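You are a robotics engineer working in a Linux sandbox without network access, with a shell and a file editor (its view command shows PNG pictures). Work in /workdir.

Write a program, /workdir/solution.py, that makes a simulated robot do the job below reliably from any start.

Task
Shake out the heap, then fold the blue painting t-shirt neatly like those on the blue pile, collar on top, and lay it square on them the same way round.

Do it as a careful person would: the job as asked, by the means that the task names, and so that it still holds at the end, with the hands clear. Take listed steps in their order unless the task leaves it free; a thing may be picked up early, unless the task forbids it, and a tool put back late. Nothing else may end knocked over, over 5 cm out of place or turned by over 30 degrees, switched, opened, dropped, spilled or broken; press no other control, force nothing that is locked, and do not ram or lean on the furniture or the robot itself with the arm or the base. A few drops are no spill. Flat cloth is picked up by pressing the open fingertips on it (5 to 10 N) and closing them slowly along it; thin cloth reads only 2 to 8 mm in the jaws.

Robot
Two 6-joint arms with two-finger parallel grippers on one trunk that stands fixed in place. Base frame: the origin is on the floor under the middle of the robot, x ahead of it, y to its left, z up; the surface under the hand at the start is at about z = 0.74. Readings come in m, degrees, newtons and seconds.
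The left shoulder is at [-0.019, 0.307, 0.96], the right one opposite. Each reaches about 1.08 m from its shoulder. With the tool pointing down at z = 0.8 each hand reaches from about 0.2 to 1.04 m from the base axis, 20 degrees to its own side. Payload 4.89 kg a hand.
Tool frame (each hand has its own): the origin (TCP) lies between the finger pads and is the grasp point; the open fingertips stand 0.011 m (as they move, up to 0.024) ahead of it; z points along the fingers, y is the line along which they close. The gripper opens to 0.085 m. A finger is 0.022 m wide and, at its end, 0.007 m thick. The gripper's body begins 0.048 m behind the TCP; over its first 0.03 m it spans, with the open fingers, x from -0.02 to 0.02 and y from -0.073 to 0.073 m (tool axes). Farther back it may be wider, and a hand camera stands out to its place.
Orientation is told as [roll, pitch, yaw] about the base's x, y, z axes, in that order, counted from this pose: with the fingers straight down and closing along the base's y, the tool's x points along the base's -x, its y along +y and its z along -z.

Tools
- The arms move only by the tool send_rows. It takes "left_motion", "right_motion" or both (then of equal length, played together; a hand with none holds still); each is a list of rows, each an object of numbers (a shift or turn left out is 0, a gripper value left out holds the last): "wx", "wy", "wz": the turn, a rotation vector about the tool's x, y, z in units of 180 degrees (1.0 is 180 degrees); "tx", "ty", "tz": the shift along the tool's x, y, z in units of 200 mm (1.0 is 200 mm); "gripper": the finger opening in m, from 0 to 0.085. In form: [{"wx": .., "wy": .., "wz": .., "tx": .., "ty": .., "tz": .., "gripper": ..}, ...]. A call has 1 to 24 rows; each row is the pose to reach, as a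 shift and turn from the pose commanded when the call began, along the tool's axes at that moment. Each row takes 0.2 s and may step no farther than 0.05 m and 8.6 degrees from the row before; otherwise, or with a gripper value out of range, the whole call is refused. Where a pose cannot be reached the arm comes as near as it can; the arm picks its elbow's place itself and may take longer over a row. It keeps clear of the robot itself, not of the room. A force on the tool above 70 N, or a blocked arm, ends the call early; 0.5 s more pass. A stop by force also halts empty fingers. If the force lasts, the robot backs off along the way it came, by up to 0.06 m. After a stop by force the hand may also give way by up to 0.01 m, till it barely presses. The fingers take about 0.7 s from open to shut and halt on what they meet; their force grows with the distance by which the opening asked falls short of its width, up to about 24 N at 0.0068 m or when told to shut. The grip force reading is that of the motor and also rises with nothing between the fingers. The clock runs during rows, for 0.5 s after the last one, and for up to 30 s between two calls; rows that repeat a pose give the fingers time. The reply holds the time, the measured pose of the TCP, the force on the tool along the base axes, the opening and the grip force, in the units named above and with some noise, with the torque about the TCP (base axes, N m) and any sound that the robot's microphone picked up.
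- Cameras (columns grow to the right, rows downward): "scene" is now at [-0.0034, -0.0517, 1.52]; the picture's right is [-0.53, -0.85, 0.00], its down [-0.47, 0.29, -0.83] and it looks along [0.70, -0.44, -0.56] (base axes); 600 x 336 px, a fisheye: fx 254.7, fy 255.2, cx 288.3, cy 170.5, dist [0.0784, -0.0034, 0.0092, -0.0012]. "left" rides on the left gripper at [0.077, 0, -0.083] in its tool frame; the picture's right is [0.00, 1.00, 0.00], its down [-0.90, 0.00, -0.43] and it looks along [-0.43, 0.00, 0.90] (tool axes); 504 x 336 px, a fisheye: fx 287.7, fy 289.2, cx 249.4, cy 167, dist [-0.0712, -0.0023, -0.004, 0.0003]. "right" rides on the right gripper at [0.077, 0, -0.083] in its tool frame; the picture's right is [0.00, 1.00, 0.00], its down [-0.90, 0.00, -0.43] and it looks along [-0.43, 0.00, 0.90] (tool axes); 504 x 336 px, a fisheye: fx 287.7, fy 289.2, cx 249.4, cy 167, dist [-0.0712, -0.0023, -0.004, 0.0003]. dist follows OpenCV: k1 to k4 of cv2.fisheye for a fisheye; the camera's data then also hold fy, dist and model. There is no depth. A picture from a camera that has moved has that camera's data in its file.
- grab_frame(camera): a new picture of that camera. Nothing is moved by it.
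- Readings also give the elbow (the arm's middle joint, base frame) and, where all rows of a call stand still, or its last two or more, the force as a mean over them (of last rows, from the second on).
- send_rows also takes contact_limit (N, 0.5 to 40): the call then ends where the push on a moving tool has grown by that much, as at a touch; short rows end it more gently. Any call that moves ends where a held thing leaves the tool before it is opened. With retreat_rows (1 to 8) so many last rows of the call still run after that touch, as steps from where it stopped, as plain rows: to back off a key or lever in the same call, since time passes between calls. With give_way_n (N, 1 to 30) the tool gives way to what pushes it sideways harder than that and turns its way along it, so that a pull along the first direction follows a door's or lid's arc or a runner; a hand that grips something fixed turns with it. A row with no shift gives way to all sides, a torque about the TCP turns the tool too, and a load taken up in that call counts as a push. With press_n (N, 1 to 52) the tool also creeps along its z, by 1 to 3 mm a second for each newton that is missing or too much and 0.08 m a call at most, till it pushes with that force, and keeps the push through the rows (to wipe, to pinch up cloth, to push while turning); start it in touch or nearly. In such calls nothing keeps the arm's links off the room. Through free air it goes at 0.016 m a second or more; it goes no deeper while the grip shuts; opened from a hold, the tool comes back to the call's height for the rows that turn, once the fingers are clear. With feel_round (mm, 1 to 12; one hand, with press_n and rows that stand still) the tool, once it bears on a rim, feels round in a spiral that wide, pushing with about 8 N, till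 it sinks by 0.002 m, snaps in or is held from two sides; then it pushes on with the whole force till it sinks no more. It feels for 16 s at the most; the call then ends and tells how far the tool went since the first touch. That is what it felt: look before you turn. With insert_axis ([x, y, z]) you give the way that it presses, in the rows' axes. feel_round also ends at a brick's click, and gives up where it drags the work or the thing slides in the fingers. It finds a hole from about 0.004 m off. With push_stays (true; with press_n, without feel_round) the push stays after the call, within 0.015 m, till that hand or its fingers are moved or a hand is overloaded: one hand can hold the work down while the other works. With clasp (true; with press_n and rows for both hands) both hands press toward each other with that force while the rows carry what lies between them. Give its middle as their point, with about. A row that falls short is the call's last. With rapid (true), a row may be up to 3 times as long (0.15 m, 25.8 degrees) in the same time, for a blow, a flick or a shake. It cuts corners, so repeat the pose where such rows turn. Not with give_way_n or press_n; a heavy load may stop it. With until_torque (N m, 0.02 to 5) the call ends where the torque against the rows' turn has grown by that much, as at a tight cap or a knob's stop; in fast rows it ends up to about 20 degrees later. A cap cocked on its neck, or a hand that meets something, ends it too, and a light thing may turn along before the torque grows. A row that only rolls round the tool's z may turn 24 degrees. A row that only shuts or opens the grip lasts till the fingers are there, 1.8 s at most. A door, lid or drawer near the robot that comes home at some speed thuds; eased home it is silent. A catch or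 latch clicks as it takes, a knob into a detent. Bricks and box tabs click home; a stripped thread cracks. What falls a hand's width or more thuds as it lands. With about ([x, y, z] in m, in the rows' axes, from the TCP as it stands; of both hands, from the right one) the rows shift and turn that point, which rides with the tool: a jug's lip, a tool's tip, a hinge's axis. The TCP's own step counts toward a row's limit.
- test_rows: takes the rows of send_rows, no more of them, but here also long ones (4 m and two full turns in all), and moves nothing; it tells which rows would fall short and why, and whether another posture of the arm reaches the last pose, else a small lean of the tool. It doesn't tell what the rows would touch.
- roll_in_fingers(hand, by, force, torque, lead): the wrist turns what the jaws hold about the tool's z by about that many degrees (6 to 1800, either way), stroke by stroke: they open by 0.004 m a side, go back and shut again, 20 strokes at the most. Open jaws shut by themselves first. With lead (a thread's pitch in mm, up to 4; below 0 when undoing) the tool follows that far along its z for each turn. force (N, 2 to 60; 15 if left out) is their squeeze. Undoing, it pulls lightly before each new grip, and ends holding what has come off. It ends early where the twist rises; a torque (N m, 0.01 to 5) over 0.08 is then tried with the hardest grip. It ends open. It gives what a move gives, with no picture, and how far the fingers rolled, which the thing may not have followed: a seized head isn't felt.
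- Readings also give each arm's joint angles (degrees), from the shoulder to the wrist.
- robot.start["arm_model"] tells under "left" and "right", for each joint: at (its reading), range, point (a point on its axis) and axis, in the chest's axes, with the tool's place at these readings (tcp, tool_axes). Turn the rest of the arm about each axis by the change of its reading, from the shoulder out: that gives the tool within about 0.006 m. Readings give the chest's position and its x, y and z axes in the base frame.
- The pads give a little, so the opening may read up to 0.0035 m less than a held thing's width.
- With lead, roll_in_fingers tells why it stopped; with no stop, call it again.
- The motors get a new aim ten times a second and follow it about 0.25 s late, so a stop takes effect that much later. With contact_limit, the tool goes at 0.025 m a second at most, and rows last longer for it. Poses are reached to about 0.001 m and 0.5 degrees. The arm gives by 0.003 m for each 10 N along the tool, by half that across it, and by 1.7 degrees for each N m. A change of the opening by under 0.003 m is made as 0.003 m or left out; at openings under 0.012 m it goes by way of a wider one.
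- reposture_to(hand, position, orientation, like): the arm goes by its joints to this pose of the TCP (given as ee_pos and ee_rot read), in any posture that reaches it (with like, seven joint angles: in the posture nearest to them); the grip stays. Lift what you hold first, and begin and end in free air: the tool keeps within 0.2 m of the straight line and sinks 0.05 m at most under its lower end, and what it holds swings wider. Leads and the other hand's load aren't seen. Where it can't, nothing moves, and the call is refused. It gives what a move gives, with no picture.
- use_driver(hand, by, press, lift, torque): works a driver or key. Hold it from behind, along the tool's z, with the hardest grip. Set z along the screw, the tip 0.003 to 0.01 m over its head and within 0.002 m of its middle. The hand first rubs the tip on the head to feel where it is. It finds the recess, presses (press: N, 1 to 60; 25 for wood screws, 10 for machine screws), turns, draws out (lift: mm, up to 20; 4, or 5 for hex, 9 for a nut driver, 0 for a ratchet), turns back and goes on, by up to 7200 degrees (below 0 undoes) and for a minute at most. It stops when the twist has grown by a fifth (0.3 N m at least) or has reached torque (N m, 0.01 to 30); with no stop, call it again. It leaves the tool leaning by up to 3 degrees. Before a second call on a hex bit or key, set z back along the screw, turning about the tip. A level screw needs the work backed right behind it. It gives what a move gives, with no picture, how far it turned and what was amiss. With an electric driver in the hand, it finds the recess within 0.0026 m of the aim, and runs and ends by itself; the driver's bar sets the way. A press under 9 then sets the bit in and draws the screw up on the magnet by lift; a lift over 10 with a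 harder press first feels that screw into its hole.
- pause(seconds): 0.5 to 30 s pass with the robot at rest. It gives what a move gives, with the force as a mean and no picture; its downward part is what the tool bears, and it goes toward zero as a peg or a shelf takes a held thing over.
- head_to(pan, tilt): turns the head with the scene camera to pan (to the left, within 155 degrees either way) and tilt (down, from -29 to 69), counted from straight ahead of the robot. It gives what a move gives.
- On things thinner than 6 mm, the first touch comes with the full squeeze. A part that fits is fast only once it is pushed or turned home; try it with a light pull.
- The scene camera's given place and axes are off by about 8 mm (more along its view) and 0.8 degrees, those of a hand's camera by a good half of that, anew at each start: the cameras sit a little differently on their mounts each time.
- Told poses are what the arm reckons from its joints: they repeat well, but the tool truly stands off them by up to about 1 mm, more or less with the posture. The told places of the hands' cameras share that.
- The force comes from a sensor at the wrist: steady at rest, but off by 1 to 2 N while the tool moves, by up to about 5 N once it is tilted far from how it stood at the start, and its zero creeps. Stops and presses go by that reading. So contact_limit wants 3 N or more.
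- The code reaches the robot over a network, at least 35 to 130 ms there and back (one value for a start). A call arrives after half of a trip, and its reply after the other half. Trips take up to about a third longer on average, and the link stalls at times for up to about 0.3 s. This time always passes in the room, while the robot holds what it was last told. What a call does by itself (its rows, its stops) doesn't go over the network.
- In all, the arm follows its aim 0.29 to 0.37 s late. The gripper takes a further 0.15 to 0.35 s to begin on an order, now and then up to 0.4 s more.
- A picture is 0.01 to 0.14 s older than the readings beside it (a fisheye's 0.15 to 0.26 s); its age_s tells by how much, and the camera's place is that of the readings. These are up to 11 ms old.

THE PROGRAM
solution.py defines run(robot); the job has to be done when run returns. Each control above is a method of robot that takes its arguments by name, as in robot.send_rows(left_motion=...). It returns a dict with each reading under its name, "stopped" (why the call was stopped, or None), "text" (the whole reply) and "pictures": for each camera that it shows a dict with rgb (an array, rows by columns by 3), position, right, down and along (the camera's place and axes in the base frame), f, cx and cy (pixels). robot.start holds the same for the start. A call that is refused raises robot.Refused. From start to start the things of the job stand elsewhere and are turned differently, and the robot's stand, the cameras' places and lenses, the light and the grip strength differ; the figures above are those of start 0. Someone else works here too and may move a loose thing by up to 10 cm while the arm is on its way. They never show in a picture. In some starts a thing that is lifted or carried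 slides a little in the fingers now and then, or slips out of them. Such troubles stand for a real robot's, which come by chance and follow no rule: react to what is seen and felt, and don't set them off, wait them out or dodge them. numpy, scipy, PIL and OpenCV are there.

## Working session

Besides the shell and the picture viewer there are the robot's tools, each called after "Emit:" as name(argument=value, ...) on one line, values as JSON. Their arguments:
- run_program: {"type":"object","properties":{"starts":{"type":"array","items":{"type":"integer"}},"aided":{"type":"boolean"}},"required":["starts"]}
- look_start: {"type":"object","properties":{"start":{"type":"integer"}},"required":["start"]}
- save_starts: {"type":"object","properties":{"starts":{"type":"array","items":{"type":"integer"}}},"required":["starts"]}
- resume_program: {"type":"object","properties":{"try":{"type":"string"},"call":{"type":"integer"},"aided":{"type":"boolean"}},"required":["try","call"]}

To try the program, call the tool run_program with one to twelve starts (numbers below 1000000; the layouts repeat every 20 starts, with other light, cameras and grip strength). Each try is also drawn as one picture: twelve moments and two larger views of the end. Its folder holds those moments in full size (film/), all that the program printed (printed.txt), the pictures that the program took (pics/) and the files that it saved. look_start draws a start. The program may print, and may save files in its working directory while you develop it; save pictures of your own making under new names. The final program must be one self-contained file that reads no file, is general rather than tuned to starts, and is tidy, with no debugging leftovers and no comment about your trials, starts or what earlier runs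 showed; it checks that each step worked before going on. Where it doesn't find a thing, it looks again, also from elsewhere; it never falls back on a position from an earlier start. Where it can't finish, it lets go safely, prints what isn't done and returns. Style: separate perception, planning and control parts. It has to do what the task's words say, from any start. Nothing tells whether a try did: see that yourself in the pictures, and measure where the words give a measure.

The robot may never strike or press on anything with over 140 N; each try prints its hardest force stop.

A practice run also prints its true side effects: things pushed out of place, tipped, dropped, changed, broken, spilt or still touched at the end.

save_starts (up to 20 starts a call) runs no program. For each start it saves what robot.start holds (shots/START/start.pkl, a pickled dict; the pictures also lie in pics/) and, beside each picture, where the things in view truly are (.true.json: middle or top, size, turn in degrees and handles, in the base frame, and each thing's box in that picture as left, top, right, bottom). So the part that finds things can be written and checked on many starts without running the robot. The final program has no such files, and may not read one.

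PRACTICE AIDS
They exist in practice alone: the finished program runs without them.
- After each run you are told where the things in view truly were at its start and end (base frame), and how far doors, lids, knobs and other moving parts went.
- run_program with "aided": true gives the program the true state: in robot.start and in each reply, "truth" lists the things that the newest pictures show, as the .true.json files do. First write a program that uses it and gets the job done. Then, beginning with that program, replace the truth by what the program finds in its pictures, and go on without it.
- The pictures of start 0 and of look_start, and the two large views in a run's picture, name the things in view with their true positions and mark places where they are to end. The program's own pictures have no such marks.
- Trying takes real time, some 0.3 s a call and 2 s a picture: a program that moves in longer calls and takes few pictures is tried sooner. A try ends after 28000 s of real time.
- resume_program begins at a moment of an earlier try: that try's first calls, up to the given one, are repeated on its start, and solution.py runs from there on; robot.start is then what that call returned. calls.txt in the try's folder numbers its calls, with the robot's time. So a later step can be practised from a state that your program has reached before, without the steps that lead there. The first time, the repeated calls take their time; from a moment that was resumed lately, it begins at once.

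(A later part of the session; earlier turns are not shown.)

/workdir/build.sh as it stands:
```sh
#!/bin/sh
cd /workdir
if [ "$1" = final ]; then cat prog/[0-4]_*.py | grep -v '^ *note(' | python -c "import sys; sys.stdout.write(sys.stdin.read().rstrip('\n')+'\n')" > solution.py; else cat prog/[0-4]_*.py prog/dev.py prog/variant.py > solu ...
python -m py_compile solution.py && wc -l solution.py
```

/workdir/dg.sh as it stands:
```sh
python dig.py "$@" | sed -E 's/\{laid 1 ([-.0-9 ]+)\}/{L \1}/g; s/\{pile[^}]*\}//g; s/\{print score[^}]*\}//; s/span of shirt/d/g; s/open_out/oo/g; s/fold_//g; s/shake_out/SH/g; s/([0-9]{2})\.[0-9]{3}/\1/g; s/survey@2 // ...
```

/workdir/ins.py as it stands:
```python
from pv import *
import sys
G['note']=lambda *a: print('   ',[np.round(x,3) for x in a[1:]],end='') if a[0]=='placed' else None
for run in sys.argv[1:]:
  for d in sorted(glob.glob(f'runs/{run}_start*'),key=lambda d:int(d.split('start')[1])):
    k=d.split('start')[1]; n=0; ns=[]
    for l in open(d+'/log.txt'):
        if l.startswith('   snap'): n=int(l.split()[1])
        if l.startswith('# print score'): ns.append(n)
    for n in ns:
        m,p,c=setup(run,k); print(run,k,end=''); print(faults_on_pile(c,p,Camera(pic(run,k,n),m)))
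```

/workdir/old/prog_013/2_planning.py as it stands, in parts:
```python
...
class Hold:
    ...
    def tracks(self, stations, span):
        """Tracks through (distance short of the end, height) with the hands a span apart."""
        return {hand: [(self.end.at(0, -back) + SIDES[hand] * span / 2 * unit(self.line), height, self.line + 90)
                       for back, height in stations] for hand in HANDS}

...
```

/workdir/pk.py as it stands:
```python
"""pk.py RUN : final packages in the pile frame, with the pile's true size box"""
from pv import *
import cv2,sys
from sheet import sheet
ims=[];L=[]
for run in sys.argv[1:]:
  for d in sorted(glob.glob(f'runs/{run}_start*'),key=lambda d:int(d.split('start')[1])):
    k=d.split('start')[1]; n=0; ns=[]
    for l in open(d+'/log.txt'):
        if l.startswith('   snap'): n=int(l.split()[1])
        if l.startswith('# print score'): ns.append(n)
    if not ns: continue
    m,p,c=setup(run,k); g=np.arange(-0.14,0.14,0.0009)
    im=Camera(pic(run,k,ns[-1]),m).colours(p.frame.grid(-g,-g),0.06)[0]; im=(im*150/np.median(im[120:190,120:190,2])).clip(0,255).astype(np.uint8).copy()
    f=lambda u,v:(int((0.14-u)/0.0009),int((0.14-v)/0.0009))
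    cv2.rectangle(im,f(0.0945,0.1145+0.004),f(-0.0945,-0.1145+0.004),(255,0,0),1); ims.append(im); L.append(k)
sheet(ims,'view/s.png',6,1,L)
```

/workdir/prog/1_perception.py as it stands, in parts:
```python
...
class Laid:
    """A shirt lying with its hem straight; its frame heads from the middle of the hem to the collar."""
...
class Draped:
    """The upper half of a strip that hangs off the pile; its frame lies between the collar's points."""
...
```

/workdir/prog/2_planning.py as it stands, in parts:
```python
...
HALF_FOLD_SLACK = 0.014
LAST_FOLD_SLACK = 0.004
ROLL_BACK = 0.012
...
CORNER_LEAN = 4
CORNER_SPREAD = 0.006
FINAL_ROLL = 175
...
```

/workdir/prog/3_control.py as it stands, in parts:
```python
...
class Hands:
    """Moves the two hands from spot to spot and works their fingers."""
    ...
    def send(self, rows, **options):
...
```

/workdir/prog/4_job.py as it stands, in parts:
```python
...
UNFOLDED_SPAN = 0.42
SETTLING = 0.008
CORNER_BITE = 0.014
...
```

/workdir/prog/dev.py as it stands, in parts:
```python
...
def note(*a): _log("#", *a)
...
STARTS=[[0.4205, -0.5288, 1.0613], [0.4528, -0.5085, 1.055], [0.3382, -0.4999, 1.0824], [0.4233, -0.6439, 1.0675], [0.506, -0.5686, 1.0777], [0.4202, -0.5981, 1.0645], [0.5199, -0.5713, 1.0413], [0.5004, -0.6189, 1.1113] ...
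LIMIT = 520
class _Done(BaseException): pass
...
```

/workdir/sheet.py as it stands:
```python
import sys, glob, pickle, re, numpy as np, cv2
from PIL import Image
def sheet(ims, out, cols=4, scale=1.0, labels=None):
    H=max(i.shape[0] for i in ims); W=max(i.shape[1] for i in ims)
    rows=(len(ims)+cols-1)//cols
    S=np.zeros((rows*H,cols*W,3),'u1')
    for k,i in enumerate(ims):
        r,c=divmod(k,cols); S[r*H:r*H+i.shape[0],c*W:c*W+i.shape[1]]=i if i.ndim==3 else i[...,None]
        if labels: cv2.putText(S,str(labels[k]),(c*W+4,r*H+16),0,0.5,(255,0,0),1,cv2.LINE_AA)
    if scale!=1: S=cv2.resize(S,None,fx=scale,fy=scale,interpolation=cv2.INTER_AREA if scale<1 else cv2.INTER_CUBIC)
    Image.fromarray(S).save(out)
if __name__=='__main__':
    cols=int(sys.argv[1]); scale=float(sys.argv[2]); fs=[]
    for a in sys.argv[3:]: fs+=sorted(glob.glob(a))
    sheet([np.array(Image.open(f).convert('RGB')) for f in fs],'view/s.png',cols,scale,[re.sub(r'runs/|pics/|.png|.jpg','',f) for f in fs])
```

```bash
cd /workdir && sh dg.sh 022; python ins.py 022 | sed -E 's/np.float64//g; s/array//g; s/[(),]//g'; python pk.py 022; grep -n -B4 -A6 "stop: [^N]" runs/022_start414/log.txt | cut -c1-330
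```

```text
== runs/022_start402
  <8> <9> {d .240} {hem edge None} SH@29 g3.5,3.1 s=450:2.4 <10> {open shaken .318 .281 F F} {d .473} SH@68 g3.5,3.5 s=318:2.8 <11> <12> {open laid .318 .429 F T} slide@103 <13> {L .522 -.306 -80 .322 .433} {sleeves -.237 -.092 .198 -.107 1 .004 .431} near_side@115 g2.0 <14> g3.9 <15> {L .540 -.315 -76 .320 .435} {sleeves -.242 -.105 .231 -.098  -.002 .431} near_side@142 g3.5,2.7 <16> {L .559 -.304 -76 .242 .437} {crease -.124 -.113 -.028 .435} far_side@158 g2.3,3.1 <17> {L .549 -.301 -77 .186 .437} slide@175 <18>  <19> {L .759 -.372 183 .186 .439} drape@192 g2.7,3.5 <20> {draped -.001 -.329 -1.145 .091 -.093} onto_pile@215 inspect@232 <21>  {placed .009 .006 .000 .007 -.000 .005 .192 .222 .942}
== runs/022_start404
  <8> {d .244} {hem edge None} SH@30 g3.6,3.6 s=475:1.2 <9> <10> {open shaken .318 .315 T F} {d .498} SH@76 g3.9,3.9 s=321:4.6 <11> {open laid .318 .435 F T} slide@113 <12> {L .530 -.321 -82 .320 .433} {sleeves -.229 -.116 .201 -.100 1 -.002 .427} near_side@128 g2.1 <13> g2.4 <14> {L .557 -.328 -82 .318 .437} {sleeves -.237 -.103 .234 -.107  .006 .432} near_side@154 g3.9,3.3 <15> {L .573 -.322 -79 .246 .439} {crease -.122 -.127 -.036 .434} far_side@174 g2.1,2.4 <16> {L .563 -.321 -82 .190 .439} slide@190 <17>  <18> {L .753 -.375 183 .190 .437} drape@208 g3.3,2.7 <19> {draped .008 -.331 -1.145 .093 -.091} onto_pile@236 inspect@253 <20>  {placed .005 -.003 2.000 .016 -.004 .002 .206 .218 .910}
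== runs/022_start405
  <8> <9> {d .242} {hem edge None} SH@28 g3.6,4.0 s=450:2.9 <10> <11> {open shaken .318 .283 F F} {d .464} SH@73 g4.4,3.2 s=318:2.8 <12> {open laid .318 .431 F T} slide@107 <13> {L .528 -.315 -82 .318 .427} {sleeves -.209 -.117 .181 -.110 -1 1 .011 .426} near_side@119 g2.5 g2.9 <14> g4.7 g4.4 <15> <16> {L .560 -.326 -74 .318 .431} <17> {open laid .318 .433 F T} slide@173 <18> {L .525 -.318 -82 .320 .435} {sleeves -.237 -.109 .243 -.104  .004 .435} near_side@182 g4.7,4.4 <19> {L .547 -.309 -80 .242 .439} {crease -.121 -.121 -.032 .438} far_side@202 g3.6,2.1 <20> {L .531 -.305 -81 .182 .441} slide@217 <21>  <22> {L .758 -.374 182 .182 .443} drape@235 g2.9,3.2 <23> {draped -.002 -.325 .000 .095 -.093} onto_pile@260 inspect@277 <24>  {placed .008 .008 .000 .010 -.001 .004 .196 .220 .919}
== runs/022_start408
  <8> <9> {d .239} {hem edge None} SH@30 g3.2,3.2 s=450:3.4 <10> <11> {open shaken .318 .285 F F} {d .470} SH@70 g3.2,4.1 s=320:2.3 <12> {open laid .320 .431 F T} slide@105 <13> {L .528 -.314 -82 .318 .429} {sleeves -.188 -.079 .181 -.102 -1 1 .010 .428} near_side@120 g2.4 g3.2 <14> g4.3 g4.1 <15> <16> {L .543 -.354 -70 .318 .429} <17> {open laid .320 .427 F T} slide@174 <18> {L .522 -.319 -80 .320 .431} {sleeves -.229 -.110 .213 -.093  -.001 .428} near_side@184 g3.2,3.6 <19> {L .549 -.312 -80 .240 .429} {crease -.121 -.121 -.036 .428} far_side@200 g2.4,3.2 <20> {L .538 -.306 -81 .186 .435} slide@216 <21> <22>  <23> {L .759 -.371 183 .182 .435} drape@234 g2.8,2.0 <24> {draped .004 -.323 .000 .089 -.093} onto_pile@259 inspect@277 <25>  {placed .015 .009 .000 .009 .004 .004 .190 .220 .874}
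== runs/022_start409
  <8> {d .243} {hem edge None} SH@28 g3.3,4.8 s=425:1.2 <9> {open shaken .322 .309 T F} {d .479} SH@72 g3.0,2.2 s=323:5.0 <10> {open laid .316 .415 F T} slide@101 <11> {L .543 -.320 -85 .318 .407} {sleeves -.194 -.139 .237 -.093 -1 -.006 .403} near_side@114 g4.1 <12> <13> {L .494 -.336 -85 .322 .411} {sleeves -.213 -.122 .238 -.109 -1 .006 .409} near_side@131 g2.2 <14> g3.7 <15> {L .459 -.356 -83 .324 .411} <16> {open laid .324 .411 F T} slide@162 <17> {L .523 -.321 -82 .324 .415} {sleeves -.237 -.100 .238 -.113  .006 .413} near_side@173 g1.9,3.7 <18> {L .534 -.310 -79 .250 .423} {crease -.126 -.121 -.028 .421} far_side@194 g3.0,1.9 <19> {L .511 -.303 -79 .178 .425} slide@212 <20>  <21> {L .764 -.374 184 .178 .431} drape@229 g3.0,2.2 <22> {draped -.001 -.321 .000 .095 -.093} onto_pile@252 inspect@269 <23>  {placed .000 .001 .000 .009 -.002 .004 .196 .212 .927}
== runs/022_start411
  <8> {d .243} {hem edge None} SH@30 g3.6,3.1 s=425:1.3 <9> <10> {open shaken .318 .305 T F} {d .474} SH@74 g4.3,4.1 s=320:3.4 <11> {open laid .314 .415 F T} slide@112 <12> {L .524 -.301 -82 .318 .437} {sleeves -.194 -.117 .240 -.109 -1 .004 .432} near_side@128 g2.9 <13> g6.0 <14> <15> {L .463 -.352 -87 .314 .435} <16> {open laid .314 .439 F T} slide@158 <17> {L .521 -.326 -81 .316 .437} {sleeves -.166 -.110 .244 -.117 -1 .002 .433} near_side@167 g2.4 <18> g4.1 <19> <20> {L .451 -.373 -77 .318 .433} <21> {open laid .318 .435 F T} slide@196 <22> {L .523 -.322 -82 .318 .435} {sleeves -.229 -.122 .249 -.117  .004 .434} near_side@206 g4.1,2.9 <23> {L .549 -.314 -83 .246 .439} {crease -.125 -.120 -.020 .438} far_side@227 g2.4,2.4 <24> {L .535 -.314 -85 .178 .435} slide@243 <25>  <26> {L .759 -.377 183 .178 .435} drape@262 g3.1,2.9 <27> {draped .001 -.333 1.145 .093 -.097} onto_pile@288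 inspect@305 <28>  {placed -.007 .005 -4.000 .010 -.002 .003 .198 .222 .918}
== runs/022_start413
  <8> {d .245} {hem edge None} SH@29 g3.3,4.4 s=450:1.5 <9> <10> {open shaken .318 .295 T F} {d .474} SH@74 g3.3,3.7 s=321:3.7 <11> {open laid .314 .415 F T} slide@110 <12> {L .538 -.321 -83 .318 .409} {sleeves -.205 -.121 .241 -.109 -1 .000 .403} near_side@126 g2.2 <13> g4.1 <14> {L .512 -.331 -86 .322 .409} {sleeves -.220 -.083 .251 -.117  .003 .408} near_side@155 g3.3,4.1 <15> {L .533 -.298 -86 .246 .439} {crease -.124 -.119 -.026 .439} far_side@176 g2.2,1.9 <16> {L .517 -.297 -86 .182 .439} slide@193 <17>  <18> {L .757 -.372 183 .182 .439} drape@210 g2.2,3.7 <19> {draped -.004 -.336 .000 .097 -.097} onto_pile@234 inspect@251 <20>  {placed .001 .005 .000 .010 .001 .001 .202 .226 .927}
== runs/022_start414
  <8> {d .240} {hem edge None} SH@30 g3.6,3.2 s=450:2.2 EXTRA {'stops so far': '1, the hardest at 70 N', 'stopped in row 1 (right hand)': 'the force on the  {!! stopped in row 1 (right hand): the force on the tool passed its limit at 70 N (the readings are from after the stop); the commanded pose is now the measured one} put_down@68 <9> {open heaped .318 .287 F F} {d .472} SH@75 g3.6,3.6 s=314:2.9 <10> {open laid .322 .435 F T} slide@110 <11> {L .518 -.313 -80 .318 .437} {sleeves -.238 -.117 .191 -.093 1 .002 .435} near_side@123 g2.0 <12> g3.2 <13> {L .551 -.328 -75 .318 .435} {sleeves -.236 -.122 .207 -.098  -.002 .433} near_side@155 g3.6,4.0 <14> {L .571 -.320 -76 .250 .439} {crease -.126 -.121 -.031 .437} far_side@176 g3.2,2.4 <15> {L .544 -.323 -76 .182 .439} slide@191 <16>  <17> {L .754 -.377 182 .182 .441} drape@208 g2.7,2.7 <18> {draped -.005 -.322 1.145 .095 -.095} onto_pile@237 inspect@255 <19>  {placed .006 .007 2.000 .012 -.004 .002 .198 .216 .893}
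== runs/022_start416
  <8> <9> {d .244} {hem edge None} SH@31 g3.9,3.9 s=425:1.2 <10> {open shaken .322 .309 T F} {d .482} SH@74 g3.6,3.3 s=320:4.0 <11> {open laid .318 .409 F T} slide@110 <12> {L .533 -.326 -82 .318 .403} {sleeves -.195 -.135 .238 -.104 -1 -.002 .398} near_side@124 g2.4 <13> g3.6 <14> {L .510 -.339 -82 .322 .401} {sleeves -.227 -.114 .244 -.117  .006 .399} near_side@152 g2.7,3.6 <15> {L .532 -.326 -80 .252 .411} {crease -.129 -.118 -.036 .408} far_side@169 g2.1,2.1 <16> {L .515 -.315 -81 .178 .417} slide@185 <17>  <18> {L .760 -.372 183 .178 .421} drape@204 g3.3,2.1 <19> {draped -.009 -.326 3.433 .091 -.091} onto_pile@229 inspect@246 <20>  {placed .010 .000 4.000 .010 -.005 .002 .194 .214 .902}
== runs/022_start417
  <8> {d .239} {hem edge None} SH@30 g4.0,3.2 s=450:2.2 <9> <10> {open shaken .314 .285 F F} {d .466} SH@74 g3.6,4.0 s=315:4.0 <11> {open laid .318 .425 F T} slide@109 <12> {L .525 -.309 -81 .316 .429} {sleeves -.242 -.093 .190 -.112 1 .009 .427} near_side@122 g2.9 <13> g2.3 <14> {L .533 -.315 -76 .314 .427} {sleeves -.245 -.098 .226 -.096  .006 .427} near_side@148 g4.0,2.9 <15> {L .557 -.304 -77 .238 .433} {crease -.120 -.115 -.034 .432} far_side@167 g2.3,4.0 <16> {L .548 -.303 -79 .178 .435} slide@187 <17>  <18> {L .757 -.372 183 .178 .437} drape@204 g3.2,3.2 <19> {draped -.032 -.316 5.719 .088 -.090} onto_pile@228 inspect@246 <20>  {placed .008 .010 2.000 .007 .005 .004 .192 .222 .865}
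== runs/022_start418
  <8> {d .243} {hem edge None} SH@31 g4.1,4.4 s=425:1.4 <9> <10> {open shaken .318 .307 T F} {d .478} SH@74 g4.1,3.3 s=320:3.6 <11> {open laid .318 .417 F T} slide@110 <12> {L .538 -.323 -84 .322 .411} {sleeves -.217 -.118 .245 -.096 -1 .001 .408} near_side@124 g2.2 <13> g4.4 <14> {L .512 -.335 -85 .326 .411} {sleeves -.228 -.115 .244 -.102  .004 .410} near_side@153 g4.4,4.8 <15> {L .531 -.327 -83 .252 .417} {crease -.126 -.121 -.032 .415} far_side@173 g1.9,1.9 <16> {L .516 -.318 -84 .178 .423} slide@188 <17>  <18> {L .765 -.377 182 .174 .429} drape@206 g3.3,2.2 <19> {draped .009 -.327 .000 .091 -.091} onto_pile@230 inspect@247 <20>  {placed .002 .003 -2.000 .008 -.007 .004 .190 .212 .912}
== runs/022_start419
  <8> <9> {d .243} {hem edge None} SH@32 g3.2,3.6 s=450:2.4 <10> <11> {open shaken .314 .291 T F} {d .467} SH@78 g3.2,2.7 s=318:3.6 <12> {open laid .314 .413 F T} slide@113 <13> {L .536 -.326 -83 .318 .401} {sleeves -.220 -.119 .223 -.092 -1 .006 .398} near_side@128 g2.4 <14> g3.2 <15> {L .504 -.338 -83 .318 .405} {sleeves -.226 -.108 .241 -.109  .006 .404} near_side@157 g3.2,3.2 <16> {L .525 -.330 -82 .252 .413} {crease -.127 -.121 -.030 .411} far_side@177 g2.7,2.7 <17> {L .514 -.323 -83 .182 .411} slide@198 <18>  <19> {L .763 -.369 185 .178 .421} drape@215 g3.6,2.4 <20> {draped .005 -.329 -1.145 .093 -.095} onto_pile@239 inspect@256 <21>  {placed -.002 .005 .000 .010 -.003 .004 .194 .218 .951}
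022 402    [[0.01  0.006] 0.0 [ 0.007 -0.001] 0.005 0.192 0.222 0.942][]
022 404    [[ 0.005 -0.004] 2.0 [ 0.017 -0.003] 0.002 0.206 0.218 0.91][]
022 405    [[0.008 0.008] 0.0 [ 0.01  -0.002] 0.003 0.198 0.22 0.91][]
022 408    [[0.016 0.009] 0.0 [0.01  0.001] 0.004 0.19 0.22 0.874][]
022 409    [[-0.     0.002] 0.0 [ 0.009 -0.003] 0.004 0.196 0.212 0.927][]
022 411    [[-0.007  0.005] -4.0 [ 0.011 -0.003] 0.003 0.198 0.222 0.917][]
022 413    [[-0.     0.005] -2.0 [0.011 0.002] 0.001 0.202 0.226 0.928][]
022 414    [[0.008 0.007] 4.0 [ 0.013 -0.005] 0.002 0.198 0.216 0.894][]
022 416    [[0.009 0.001] 4.0 [ 0.013 -0.005] 0.002 0.194 0.214 0.902][]
022 417    [[0.008 0.011] 2.0 [0.009 0.006] 0.005 0.192 0.222 0.866][]
022 418    [[0.002 0.003] -2.0 [ 0.008 -0.007] 0.005 0.19 0.212 0.912][]
022 419    [[-0.004  0.006] -2.0 [ 0.01  -0.005] 0.004 0.194 0.218 0.949][]
50-[58.4s/570] c37 open_out/shake_out/move/go 4 stop: None l: [0.5468, -0.2959, 1.1162] [8.1, -8.5, -90.4] F[-0.6, -2.4, 0.2] g0.0036 40.8 r: [0.5505, -0.7495, 1.1145] [0.1, -0.2, 90.1] F[-0.2, 2.9, -0.3] g0.0027 11.8
51-# span 0.4500 2.2500
52-[61.2s/607] c38 open_out/shake_out/shake/go 10 stop: None l: [0.5461, -0.2969, 1.1161] [8.2, -8.7, -91.0] F[-0.4, -1.3, 0.6] g0.0036 41.9 r: [0.5495, -0.7416, 1.1142] [-0.2, 0.1, 90.1] F[0.0, 1.8, -0.1] g0.0027 11.6
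53-[64.9s/680] c39 open_out/shake_out/go 15 stop: None l: [0.7198, -0.29, 0.7852] [0.3, -21.4, -90.1] F[-0.4, -2.0, 0.3] g0.0036 41.9 r: [0.7198, -0.7411, 0.7815] [0.2, 0.2, 90.2] F[0.1, 1.7, 0.2] g0.0027 11.1
54:[66.1s/704] c40 open_out/shake_out/release 1 stop: stopped in row 1 (right hand): the force on the tool passed its limit at 70 N (the readings are from after the stop); the commanded pose is now the measured one l: [0.7206, -0.2888, 0.7845] [0.3, -21.5, -90.1] F[-0.7, -0.9, 0.7] g0.0304 0.0 r: [0.7202, -0.7406, 0.7816] [-0.2,
55-   EXTRA {'stops so far': '1, the hardest at 70 N', 'stopped in row 1 (right hand)': 'the force on the tool passed its limit at 70 N (the readings are from after the stop); the commanded pose is now the measured one'}
56-# PRINT Trying again: stopped in row 1 (right hand): the force on the tool passed its limit at 70 N (the readings are from after the stop); the commanded pose is now the measured one
57-[67.6s/722] c41 put_down/release 1 stop: None l: [0.7207, -0.2887, 0.7844] [0.3, -21.5, -90.1] F[-0.4, -0.7, 0.6] g0.0304 0.1 r: [0.72, -0.7407, 0.7815] [-0.2, -0.1, 90.1] F[-0.4, 0.0, 0.4] g0.03 0.0
58-   EXTRA {'stops so far': '1, the hardest at 70 N'}
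59-[68.8s/736] c42 put_down/release/draw_back/move/go 2 stop: None l: [0.721, -0.2707, 0.8302] [0.3, -21.5, -90.1] F[-0.3, -0.7, 0.2] g0.0304 0.1 r: [0.7202, -0.7404, 0.8304] [-0.2, -0.1, 90.1] F[0.4, 0.0, -0.4] g0.0296 0.1
60-   EXTRA {'stops so far': '1, the hardest at 70 N'}
```

View /workdir/view/s.png

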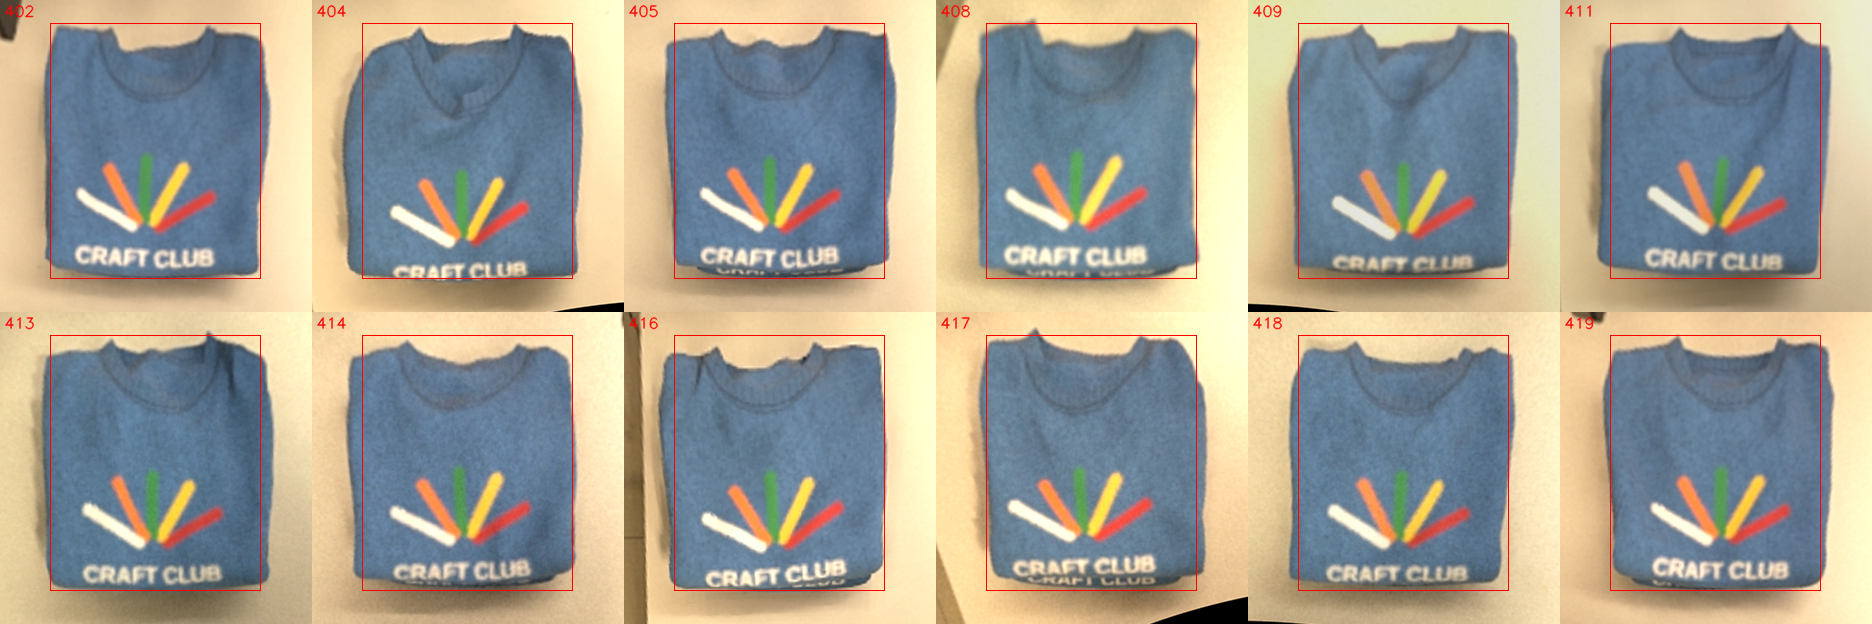

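View /workdir/runs/022_start414/film.png

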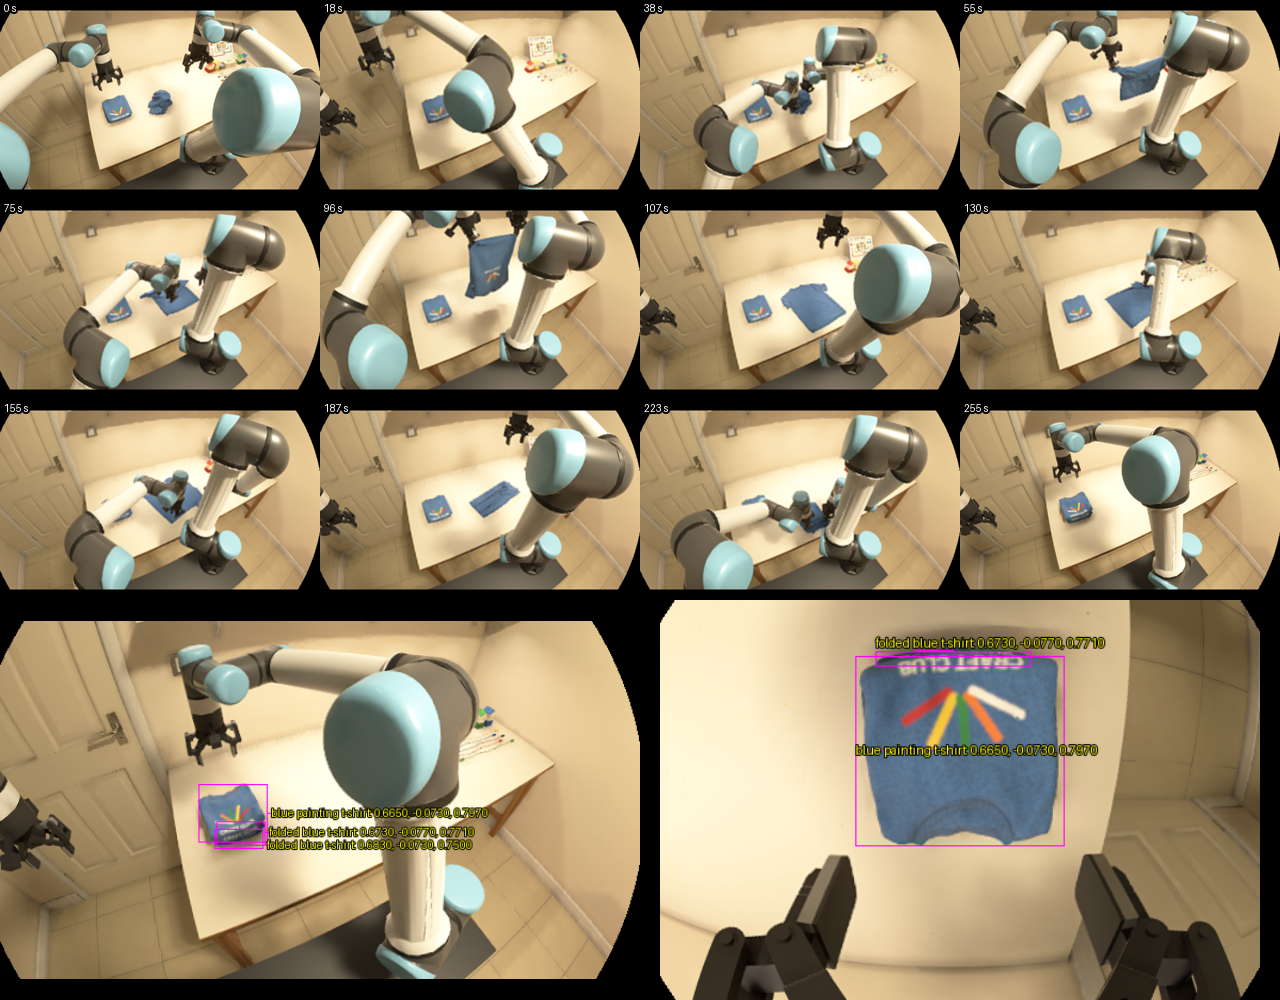

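```bash
cd /workdir && ls runs/022_start414 runs/022_start414/film | head -70; sed -n 54p runs/022_start414/log.txt; grep -n "c40\|^40 \|^ *40[ .:]" runs/022_start414/calls.txt | head
```

```text
runs/022_start414:
calls.txt
film
film.png
log.txt
pics
printed.txt
snap_01.pkl
snap_02.pkl
snap_03.pkl
snap_04.pkl
snap_05.pkl
snap_06.pkl
snap_07.pkl
snap_08.pkl
snap_09.pkl
snap_10.pkl
snap_11.pkl
snap_12.pkl
snap_13.pkl
snap_14.pkl
snap_15.pkl
snap_16.pkl
snap_17.pkl
snap_18.pkl
snap_19.pkl
solution.py

runs/022_start414/film:
00_0s.png
01_18s.png
02_38s.png
03_55s.png
04_75s.png
05_96s.png
06_107s.png
07_130s.png
08_155s.png
09_187s.png
10_223s.png
11_255s.png
[66.1s/704] c40 open_out/shake_out/release 1 stop: stopped in row 1 (right hand): the force on the tool passed its limit at 70 N (the readings are from after the stop); the commanded pose is now the measured one l: [0.7206, -0.2888, 0.7845] [0.3, -21.5, -90.1] F[-0.7, -0.9, 0.7] g0.0304 0.0 r: [0.7202, -0.7406, 0.7816] [-0.2, -0.1, 90.1] F[0.2, -0.3, -0.2] g0.03 0.0
40:40 66.1 s send_rows
```

```bash
cd /workdir && cp -r prog old/prog_022 && sed -i 's/^SETTLING = 0.008/SETTLING = 0.012/' prog/4_job.py && sed -i 's/^LAST_FOLD_SLACK = 0.004/LAST_FOLD_SLACK = 0.011/; s/^CORNER_SPREAD = 0.006/CORNER_SPREAD = 0.005/' prog/2_planning.py && sed -i 's/^LIMIT = 520/LIMIT = 720/' prog/dev.py && cat > prog/variant.py <<'E'
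def variant(k):
    import sys
    G = globals(); done = []
    def lose(self, hs):
        done.append(1); note("MISHAP", hs)
        held, self.holding = self.holding, set()
        self.send({h: [{"gripper": 0.03}] * 4 for h in hs}); self.holding = held
        self.send({h: [{"gripper": 0.0}] for h in hs})
    if k in (0, 4, 8):
        f = faults_on_pile
        def f2(*a):
            r = f(*a)
            if not done: done.append(1); return ["forced"]
            return r
        G["faults_on_pile"] = f2
    elif k in (1, 9):
        g = Laid.is_neat_strip
        def g2(s):
            if not done: done.append(1); return False
            return g(s)
        Laid.is_neat_strip = g2
    elif k in (2, 11):
        i = Draped.__init__
        def i2(s, *a):
            i(s, *a)
            if not done: done.append(1); s.in_line = False
        Draped.__init__ = i2
    elif k in (3, 5, 6):
        sh = Hands.shake; n = []
        def sh2(s, spots):
            n.append(1)
            if not done and len(n) == (1 if k == 3 else 2): lose(s, {3: ["left"], 5: ["right"], 6: ["left", "right"]}[k])
            sh(s, spots)
        Hands.shake = sh2
    else:
        go = Hands.go
        def go2(s, tracks, **kw):
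            f1, f2 = sys._getframe(1).f_code.co_name, sys._getframe(2).f_code.co_name
            if not done and (k == 7 and (f1, f2) == ("carry", "fold_near_side") or k == 10 and f1 == "fold_onto_pile"):
                go(s, {h: t[:3] for h, t in tracks.items()}, **kw); lose(s, ["right" if k == 7 else "left"])
            go(s, tracks, **kw)
        Hands.go = go2
E
./build.sh
```

```text
1458 solution.py
```

Emit:
run_program(starts=[0,1,2,3,4,5,6,7,8,9,10,11], aided=true)

```text
start 0: the program ran to its end; ended at 722 s after 347 calls; force stops 0; side effects: none; picture: runs/023_start0/film.png
truly, at the start (base frame, m): blue painting t-shirt middle [0.592, -0.39, 0.772], its own corners (two of the hem, then the upper outer ends) [[0.671, -0.384, 0.741], [0.599, -0.393, 0.741], [0.543, -0.291, 0.741], [0.647, -0.466, 0.741]], the middle of its top edge [0.508, -0.366, 0.745], 20% lying open; folded blue t-shirt middle [0.705, -0.018, 0.771], turned -97.0 degrees; folded blue t-shirt middle [0.715, -0.022, 0.75], turned -99.0 degrees
truly, at the end (base frame, m): blue painting t-shirt middle [0.478, -0.658, 0.756], its own corners (two of the hem, then the upper outer ends) [[0.413, -0.451, 0.748], [0.38, -0.51, 0.742], [0.512, -0.693, 0.749], [0.536, -0.633, 0.747]], the middle of its top edge [0.526, -0.855, 0.756], 36% lying open
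truly, parts that move: door lever turns from 0 (shut) to 40 (open) degrees: -0 at the start, -0 to -0 on the way, -0 at the end

start 1: the program ran to its end; ended at 628 s after 330 calls; force stops 0; side effects: none; picture: runs/023_start1/film.png
truly, at the start (base frame, m): blue painting t-shirt middle [0.592, -0.39, 0.772], its own corners (two of the hem, then the upper outer ends) [[0.671, -0.384, 0.741], [0.599, -0.393, 0.741], [0.543, -0.291, 0.741], [0.647, -0.466, 0.741]], the middle of its top edge [0.508, -0.366, 0.745], 20% lying open; folded blue t-shirt middle [0.811, -0.124, 0.771], turned -88.0 degrees; folded blue t-shirt middle [0.821, -0.119, 0.75], turned -90.0 degrees
truly, at the end (base frame, m): blue painting t-shirt middle [0.798, -0.124, 0.797], its own corners (two of the hem, then the upper outer ends) [[0.877, -0.073, 0.795], [0.888, -0.138, 0.795], [0.802, -0.108, 0.794], [0.828, -0.123, 0.804]], the middle of its top edge [0.902, -0.117, 0.783], 26% lying open; folded blue t-shirt middle [0.811, -0.124, 0.771], turned -88.0 degrees; folded blue t-shirt middle [0.821, -0.119, 0.75], turned -90.0 degrees; light switch rocker middle [1.084, -0.05, 1.193], turned to 7.0 degrees (shut -7.0, open 7.0)
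truly, parts that move: light switch rocker turns from -7 (shut) to 7 (open) degrees: 7 at the start, 7 to 7 on the way, 7 at the end; door lever turns from 0 (shut) to 40 (open) degrees: -0 at the start, -0 to -0 on the way, -0 at the end

start 2: the program ran to its end; ended at 518 s after 260 calls; force stops 0; side effects: none; picture: runs/023_start2/film.png
truly, at the start (base frame, m): blue painting t-shirt middle [0.592, -0.39, 0.772], its own corners (two of the hem, then the upper outer ends) [[0.671, -0.384, 0.741], [0.599, -0.393, 0.741], [0.543, -0.291, 0.741], [0.647, -0.466, 0.741]], the middle of its top edge [0.508, -0.366, 0.745], 20% lying open
truly, at the end (base frame, m): blue painting t-shirt middle [0.766, -0.07, 0.801], its own corners (two of the hem, then the upper outer ends) [[0.84, -0.008, 0.797], [0.822, -0.089, 0.785], [0.759, -0.069, 0.789], [0.783, -0.096, 0.815]], the middle of its top edge [0.871, -0.039, 0.783], 27% lying open; folded blue t-shirt middle [0.788, -0.062, 0.771], turned -79.0 degrees; folded blue t-shirt middle [0.799, -0.05, 0.75], turned -82.0 degrees
truly, parts that move: light switch rocker turns from -7 (shut) to 7 (open) degrees: 7 at the start, 7 to 7 on the way, 7 at the end; door lever turns from 0 (shut) to 40 (open) degrees: -0 at the start, -0 to -0 on the way, -0 at the end

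start 3: the program ran to its end; ended at 573 s after 286 calls; force stops 0; side effects: none; picture: runs/023_start3/film.png
truly, at the start (base frame, m): blue painting t-shirt middle [0.592, -0.39, 0.772], its own corners (two of the hem, then the upper outer ends) [[0.671, -0.384, 0.741], [0.599, -0.393, 0.741], [0.543, -0.291, 0.741], [0.647, -0.466, 0.741]], the middle of its top edge [0.508, -0.366, 0.745], 20% lying open; folded blue t-shirt middle [0.727, -0.118, 0.771], turned -80.0 degrees; folded blue t-shirt middle [0.739, -0.106, 0.75], turned -83.0 degrees
truly, at the end (base frame, m): blue painting t-shirt middle [0.716, -0.12, 0.795], its own corners (two of the hem, then the upper outer ends) [[0.787, -0.085, 0.794], [0.794, -0.12, 0.791], [0.73, -0.098, 0.794], [0.766, -0.128, 0.796]], the middle of its top edge [0.833, -0.103, 0.783], 29% lying open; folded blue t-shirt middle [0.728, -0.118, 0.771], turned -80.0 degrees; folded blue t-shirt middle [0.739, -0.106, 0.75], turned -83.0 degrees; light switch rocker middle [1.084, -0.05, 1.193], turned to 7.0 degrees (shut -7.0, open 7.0)
truly, parts that move: light switch rocker turns from -7 (shut) to 7 (open) degrees: 7 at the start, 7 to 7 on the way, 7 at the end

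start 4: the program ran to its end; ended at 720 s after 361 calls; force stops 0; side effects: smock is still touched; picture: runs/023_start4/film.png
truly, at the start (base frame, m): blue painting t-shirt middle [0.598, -0.369, 0.772], its own corners (two of the hem, then the upper outer ends) [[0.519, -0.376, 0.741], [0.591, -0.367, 0.741], [0.647, -0.468, 0.741], [0.543, -0.294, 0.741]], the middle of its top edge [0.682, -0.394, 0.745], 20% lying open; folded blue t-shirt middle [0.663, -0.058, 0.771], turned -105.0 degrees; folded blue t-shirt middle [0.672, -0.058, 0.75], turned -108.0 degrees
truly, at the end (base frame, m): blue painting t-shirt middle [0.46, -0.384, 0.752], its own corners (two of the hem, then the upper outer ends) [[0.368, -0.357, 0.758], [0.397, -0.459, 0.744], [0.422, -0.352, 0.754], [0.415, -0.388, 0.748]], the middle of its top edge [0.343, -0.396, 0.742], 28% lying open; folded blue t-shirt middle [0.663, -0.058, 0.771], turned -105.0 degrees; folded blue t-shirt middle [0.672, -0.058, 0.75], turned -108.0 degrees

start 5: the program ran to its end; ended at 403 s after 199 calls; force stops 0; side effects: none; picture: runs/023_start5/film.png
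truly, at the start (base frame, m): blue painting t-shirt middle [0.592, -0.39, 0.772], its own corners (two of the hem, then the upper outer ends) [[0.671, -0.384, 0.741], [0.599, -0.393, 0.741], [0.543, -0.291, 0.741], [0.647, -0.466, 0.741]], the middle of its top edge [0.508, -0.366, 0.745], 20% lying open
truly, at the end (base frame, m): blue painting t-shirt middle [0.739, -0.058, 0.795], its own corners (two of the hem, then the upper outer ends) [[0.815, -0.04, 0.791], [0.827, -0.083, 0.792], [0.764, -0.047, 0.793], [0.764, -0.075, 0.8]], the middle of its top edge [0.849, -0.04, 0.783], 28% lying open; folded blue t-shirt middle [0.75, -0.061, 0.771], turned -84.0 degrees; folded blue t-shirt middle [0.762, -0.053, 0.75], turned -87.0 degrees
truly, parts that move: light switch rocker turns from -7 (shut) to 7 (open) degrees: 7 at the start, 7 to 7 on the way, 7 at the end; door lever turns from 0 (shut) to 40 (open) degrees: -0 at the start, -0 to -0 on the way, -0 at the end

start 6: the program ran to its end; ended at 439 s after 211 calls; force stops 0; side effects: none; picture: runs/023_start6/film.png
truly, at the start (base frame, m): blue painting t-shirt middle [0.592, -0.39, 0.772], its own corners (two of the hem, then the upper outer ends) [[0.671, -0.384, 0.741], [0.599, -0.393, 0.741], [0.543, -0.291, 0.741], [0.647, -0.466, 0.741]], the middle of its top edge [0.508, -0.366, 0.745], 20% lying open; folded blue t-shirt middle [0.794, -0.119, 0.771], turned -87.0 degrees; folded blue t-shirt middle [0.806, -0.114, 0.75], turned -89.0 degrees
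truly, at the end (base frame, m): blue painting t-shirt middle [0.777, -0.122, 0.798], its own corners (two of the hem, then the upper outer ends) [[0.833, -0.064, 0.796], [0.861, -0.136, 0.795], [0.77, -0.129, 0.792], [0.796, -0.163, 0.813]], the middle of its top edge [0.886, -0.115, 0.783], 25% lying open; folded blue t-shirt middle [0.794, -0.119, 0.771], turned -87.0 degrees; folded blue t-shirt middle [0.806, -0.114, 0.75], turned -89.0 degrees; light switch rocker middle [1.084, -0.05, 1.193], turned to 7.0 degrees (shut -7.0, open 7.0)
truly, parts that move: light switch rocker turns from -7 (shut) to 7 (open) degrees: 7 at the start, 7 to 7 on the way, 7 at the end; door lever turns from 0 (shut) to 40 (open) degrees: -0 at the start, -0 to -0 on the way, -0 at the end

start 7: the program ran to its end; ended at 720 s after 365 calls; force stops 0; side effects: none; picture: runs/023_start7/film.png
truly, at the start (base frame, m): blue painting t-shirt middle [0.592, -0.39, 0.772], its own corners (two of the hem, then the upper outer ends) [[0.671, -0.384, 0.741], [0.599, -0.393, 0.741], [0.543, -0.291, 0.741], [0.647, -0.466, 0.741]], the middle of its top edge [0.508, -0.366, 0.745], 20% lying open
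truly, at the end (base frame, m): blue painting t-shirt middle [0.692, -0.46, 0.747], its own corners (two of the hem, then the upper outer ends) [[0.783, -0.689, 0.742], [0.598, -0.648, 0.742], [0.55, -0.331, 0.742], [0.617, -0.423, 0.763]], the middle of its top edge [0.744, -0.267, 0.742], 66% lying open

start 8: the program ran to its end; ended at 720 s after 359 calls; force stops 0; side effects: none; picture: runs/023_start8/film.png
truly, at the start (base frame, m): blue painting t-shirt middle [0.592, -0.39, 0.772], its own corners (two of the hem, then the upper outer ends) [[0.671, -0.384, 0.741], [0.599, -0.393, 0.741], [0.543, -0.291, 0.741], [0.647, -0.466, 0.741]], the middle of its top edge [0.508, -0.366, 0.745], 20% lying open; folded blue t-shirt middle [0.773, -0.039, 0.771], turned -70.0 degrees; folded blue t-shirt middle [0.782, -0.03, 0.75], turned -72.0 degrees
truly, at the end (base frame, m): blue painting t-shirt middle [0.631, -0.424, 0.749], its own corners (two of the hem, then the upper outer ends) [[0.528, -0.245, 0.749], [0.662, -0.317, 0.77], [0.776, -0.557, 0.745], [0.434, -0.459, 0.741]], the middle of its top edge [0.616, -0.602, 0.742], 63% lying open; folded blue t-shirt middle [0.775, -0.038, 0.771], turned -72.0 degrees; folded blue t-shirt middle [0.782, -0.03, 0.75], turned -73.0 degrees
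truly, parts that move: light switch rocker turns from -7 (shut) to 7 (open) degrees: 7 at the start, 7 to 7 on the way, 7 at the end; door lever turns from 0 (shut) to 40 (open) degrees: -0 at the start, -0 to -0 on the way, -0 at the end

start 9: the program ran to its end; ended at 545 s after 260 calls; force stops 0; side effects: none; picture: runs/023_start9/film.png
truly, at the start (base frame, m): blue painting t-shirt middle [0.598, -0.369, 0.772], its own corners (two of the hem, then the upper outer ends) [[0.519, -0.376, 0.741], [0.591, -0.367, 0.741], [0.647, -0.468, 0.741], [0.543, -0.294, 0.741]], the middle of its top edge [0.682, -0.394, 0.745], 20% lying open; folded blue t-shirt middle [0.659, -0.066, 0.771], turned -79.0 degrees
truly, at the end (base frame, m): blue painting t-shirt middle [0.647, -0.069, 0.798], its own corners (two of the hem, then the upper outer ends) [[0.682, -0.061, 0.805], [0.703, -0.072, 0.797], [0.652, -0.053, 0.798], [0.685, -0.111, 0.813]], the middle of its top edge [0.758, -0.043, 0.783], 27% lying open; folded blue t-shirt middle [0.659, -0.066, 0.771], turned -79.0 degrees; folded blue t-shirt middle [0.669, -0.054, 0.75], turned -82.0 degrees

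start 10: the program ran to its end; ended at 725 s after 355 calls; force stops 0; side effects: smock is still touched; picture: runs/023_start10/film.png
truly, at the start (base frame, m): blue painting t-shirt middle [0.592, -0.39, 0.772], its own corners (two of the hem, then the upper outer ends) [[0.671, -0.384, 0.741], [0.599, -0.393, 0.741], [0.543, -0.291, 0.741], [0.647, -0.466, 0.741]], the middle of its top edge [0.508, -0.366, 0.745], 20% lying open; folded blue t-shirt middle [0.681, -0.061, 0.771], turned -109.0 degrees; folded blue t-shirt middle [0.691, -0.059, 0.75], turned -111.0 degrees
truly, at the end (base frame, m): blue painting t-shirt middle [0.534, -0.408, 0.747], its own corners (two of the hem, then the upper outer ends) [[0.748, -0.336, 0.755], [0.745, -0.366, 0.756], [0.426, -0.407, 0.749], [0.444, -0.476, 0.748]], the middle of its top edge [0.342, -0.458, 0.742], 52% lying open; folded blue t-shirt middle [0.681, -0.061, 0.771], turned -109.0 degrees; folded blue t-shirt middle [0.691, -0.059, 0.75], turned -111.0 degrees

start 11: the program ran to its end; ended at 520 s after 260 calls; force stops 0; side effects: none; picture: runs/023_start11/film.png
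truly, at the start (base frame, m): blue painting t-shirt middle [0.598, -0.369, 0.772], its own corners (two of the hem, then the upper outer ends) [[0.519, -0.376, 0.741], [0.591, -0.367, 0.741], [0.647, -0.468, 0.741], [0.543, -0.294, 0.741]], the middle of its top edge [0.682, -0.394, 0.745], 20% lying open; folded blue t-shirt middle [0.662, -0.036, 0.771], turned -95.0 degrees; folded blue t-shirt middle [0.672, -0.038, 0.75], turned -98.0 degrees
truly, at the end (base frame, m): blue painting t-shirt middle [0.651, -0.032, 0.795], its own corners (two of the hem, then the upper outer ends) [[0.738, -0.024, 0.797], [0.733, -0.06, 0.797], [0.689, -0.016, 0.795], [0.69, -0.07, 0.804]], the middle of its top edge [0.765, -0.042, 0.783], 29% lying open; folded blue t-shirt middle [0.662, -0.036, 0.771], turned -95.0 degrees; folded blue t-shirt middle [0.672, -0.038, 0.75], turned -98.0 degrees
```

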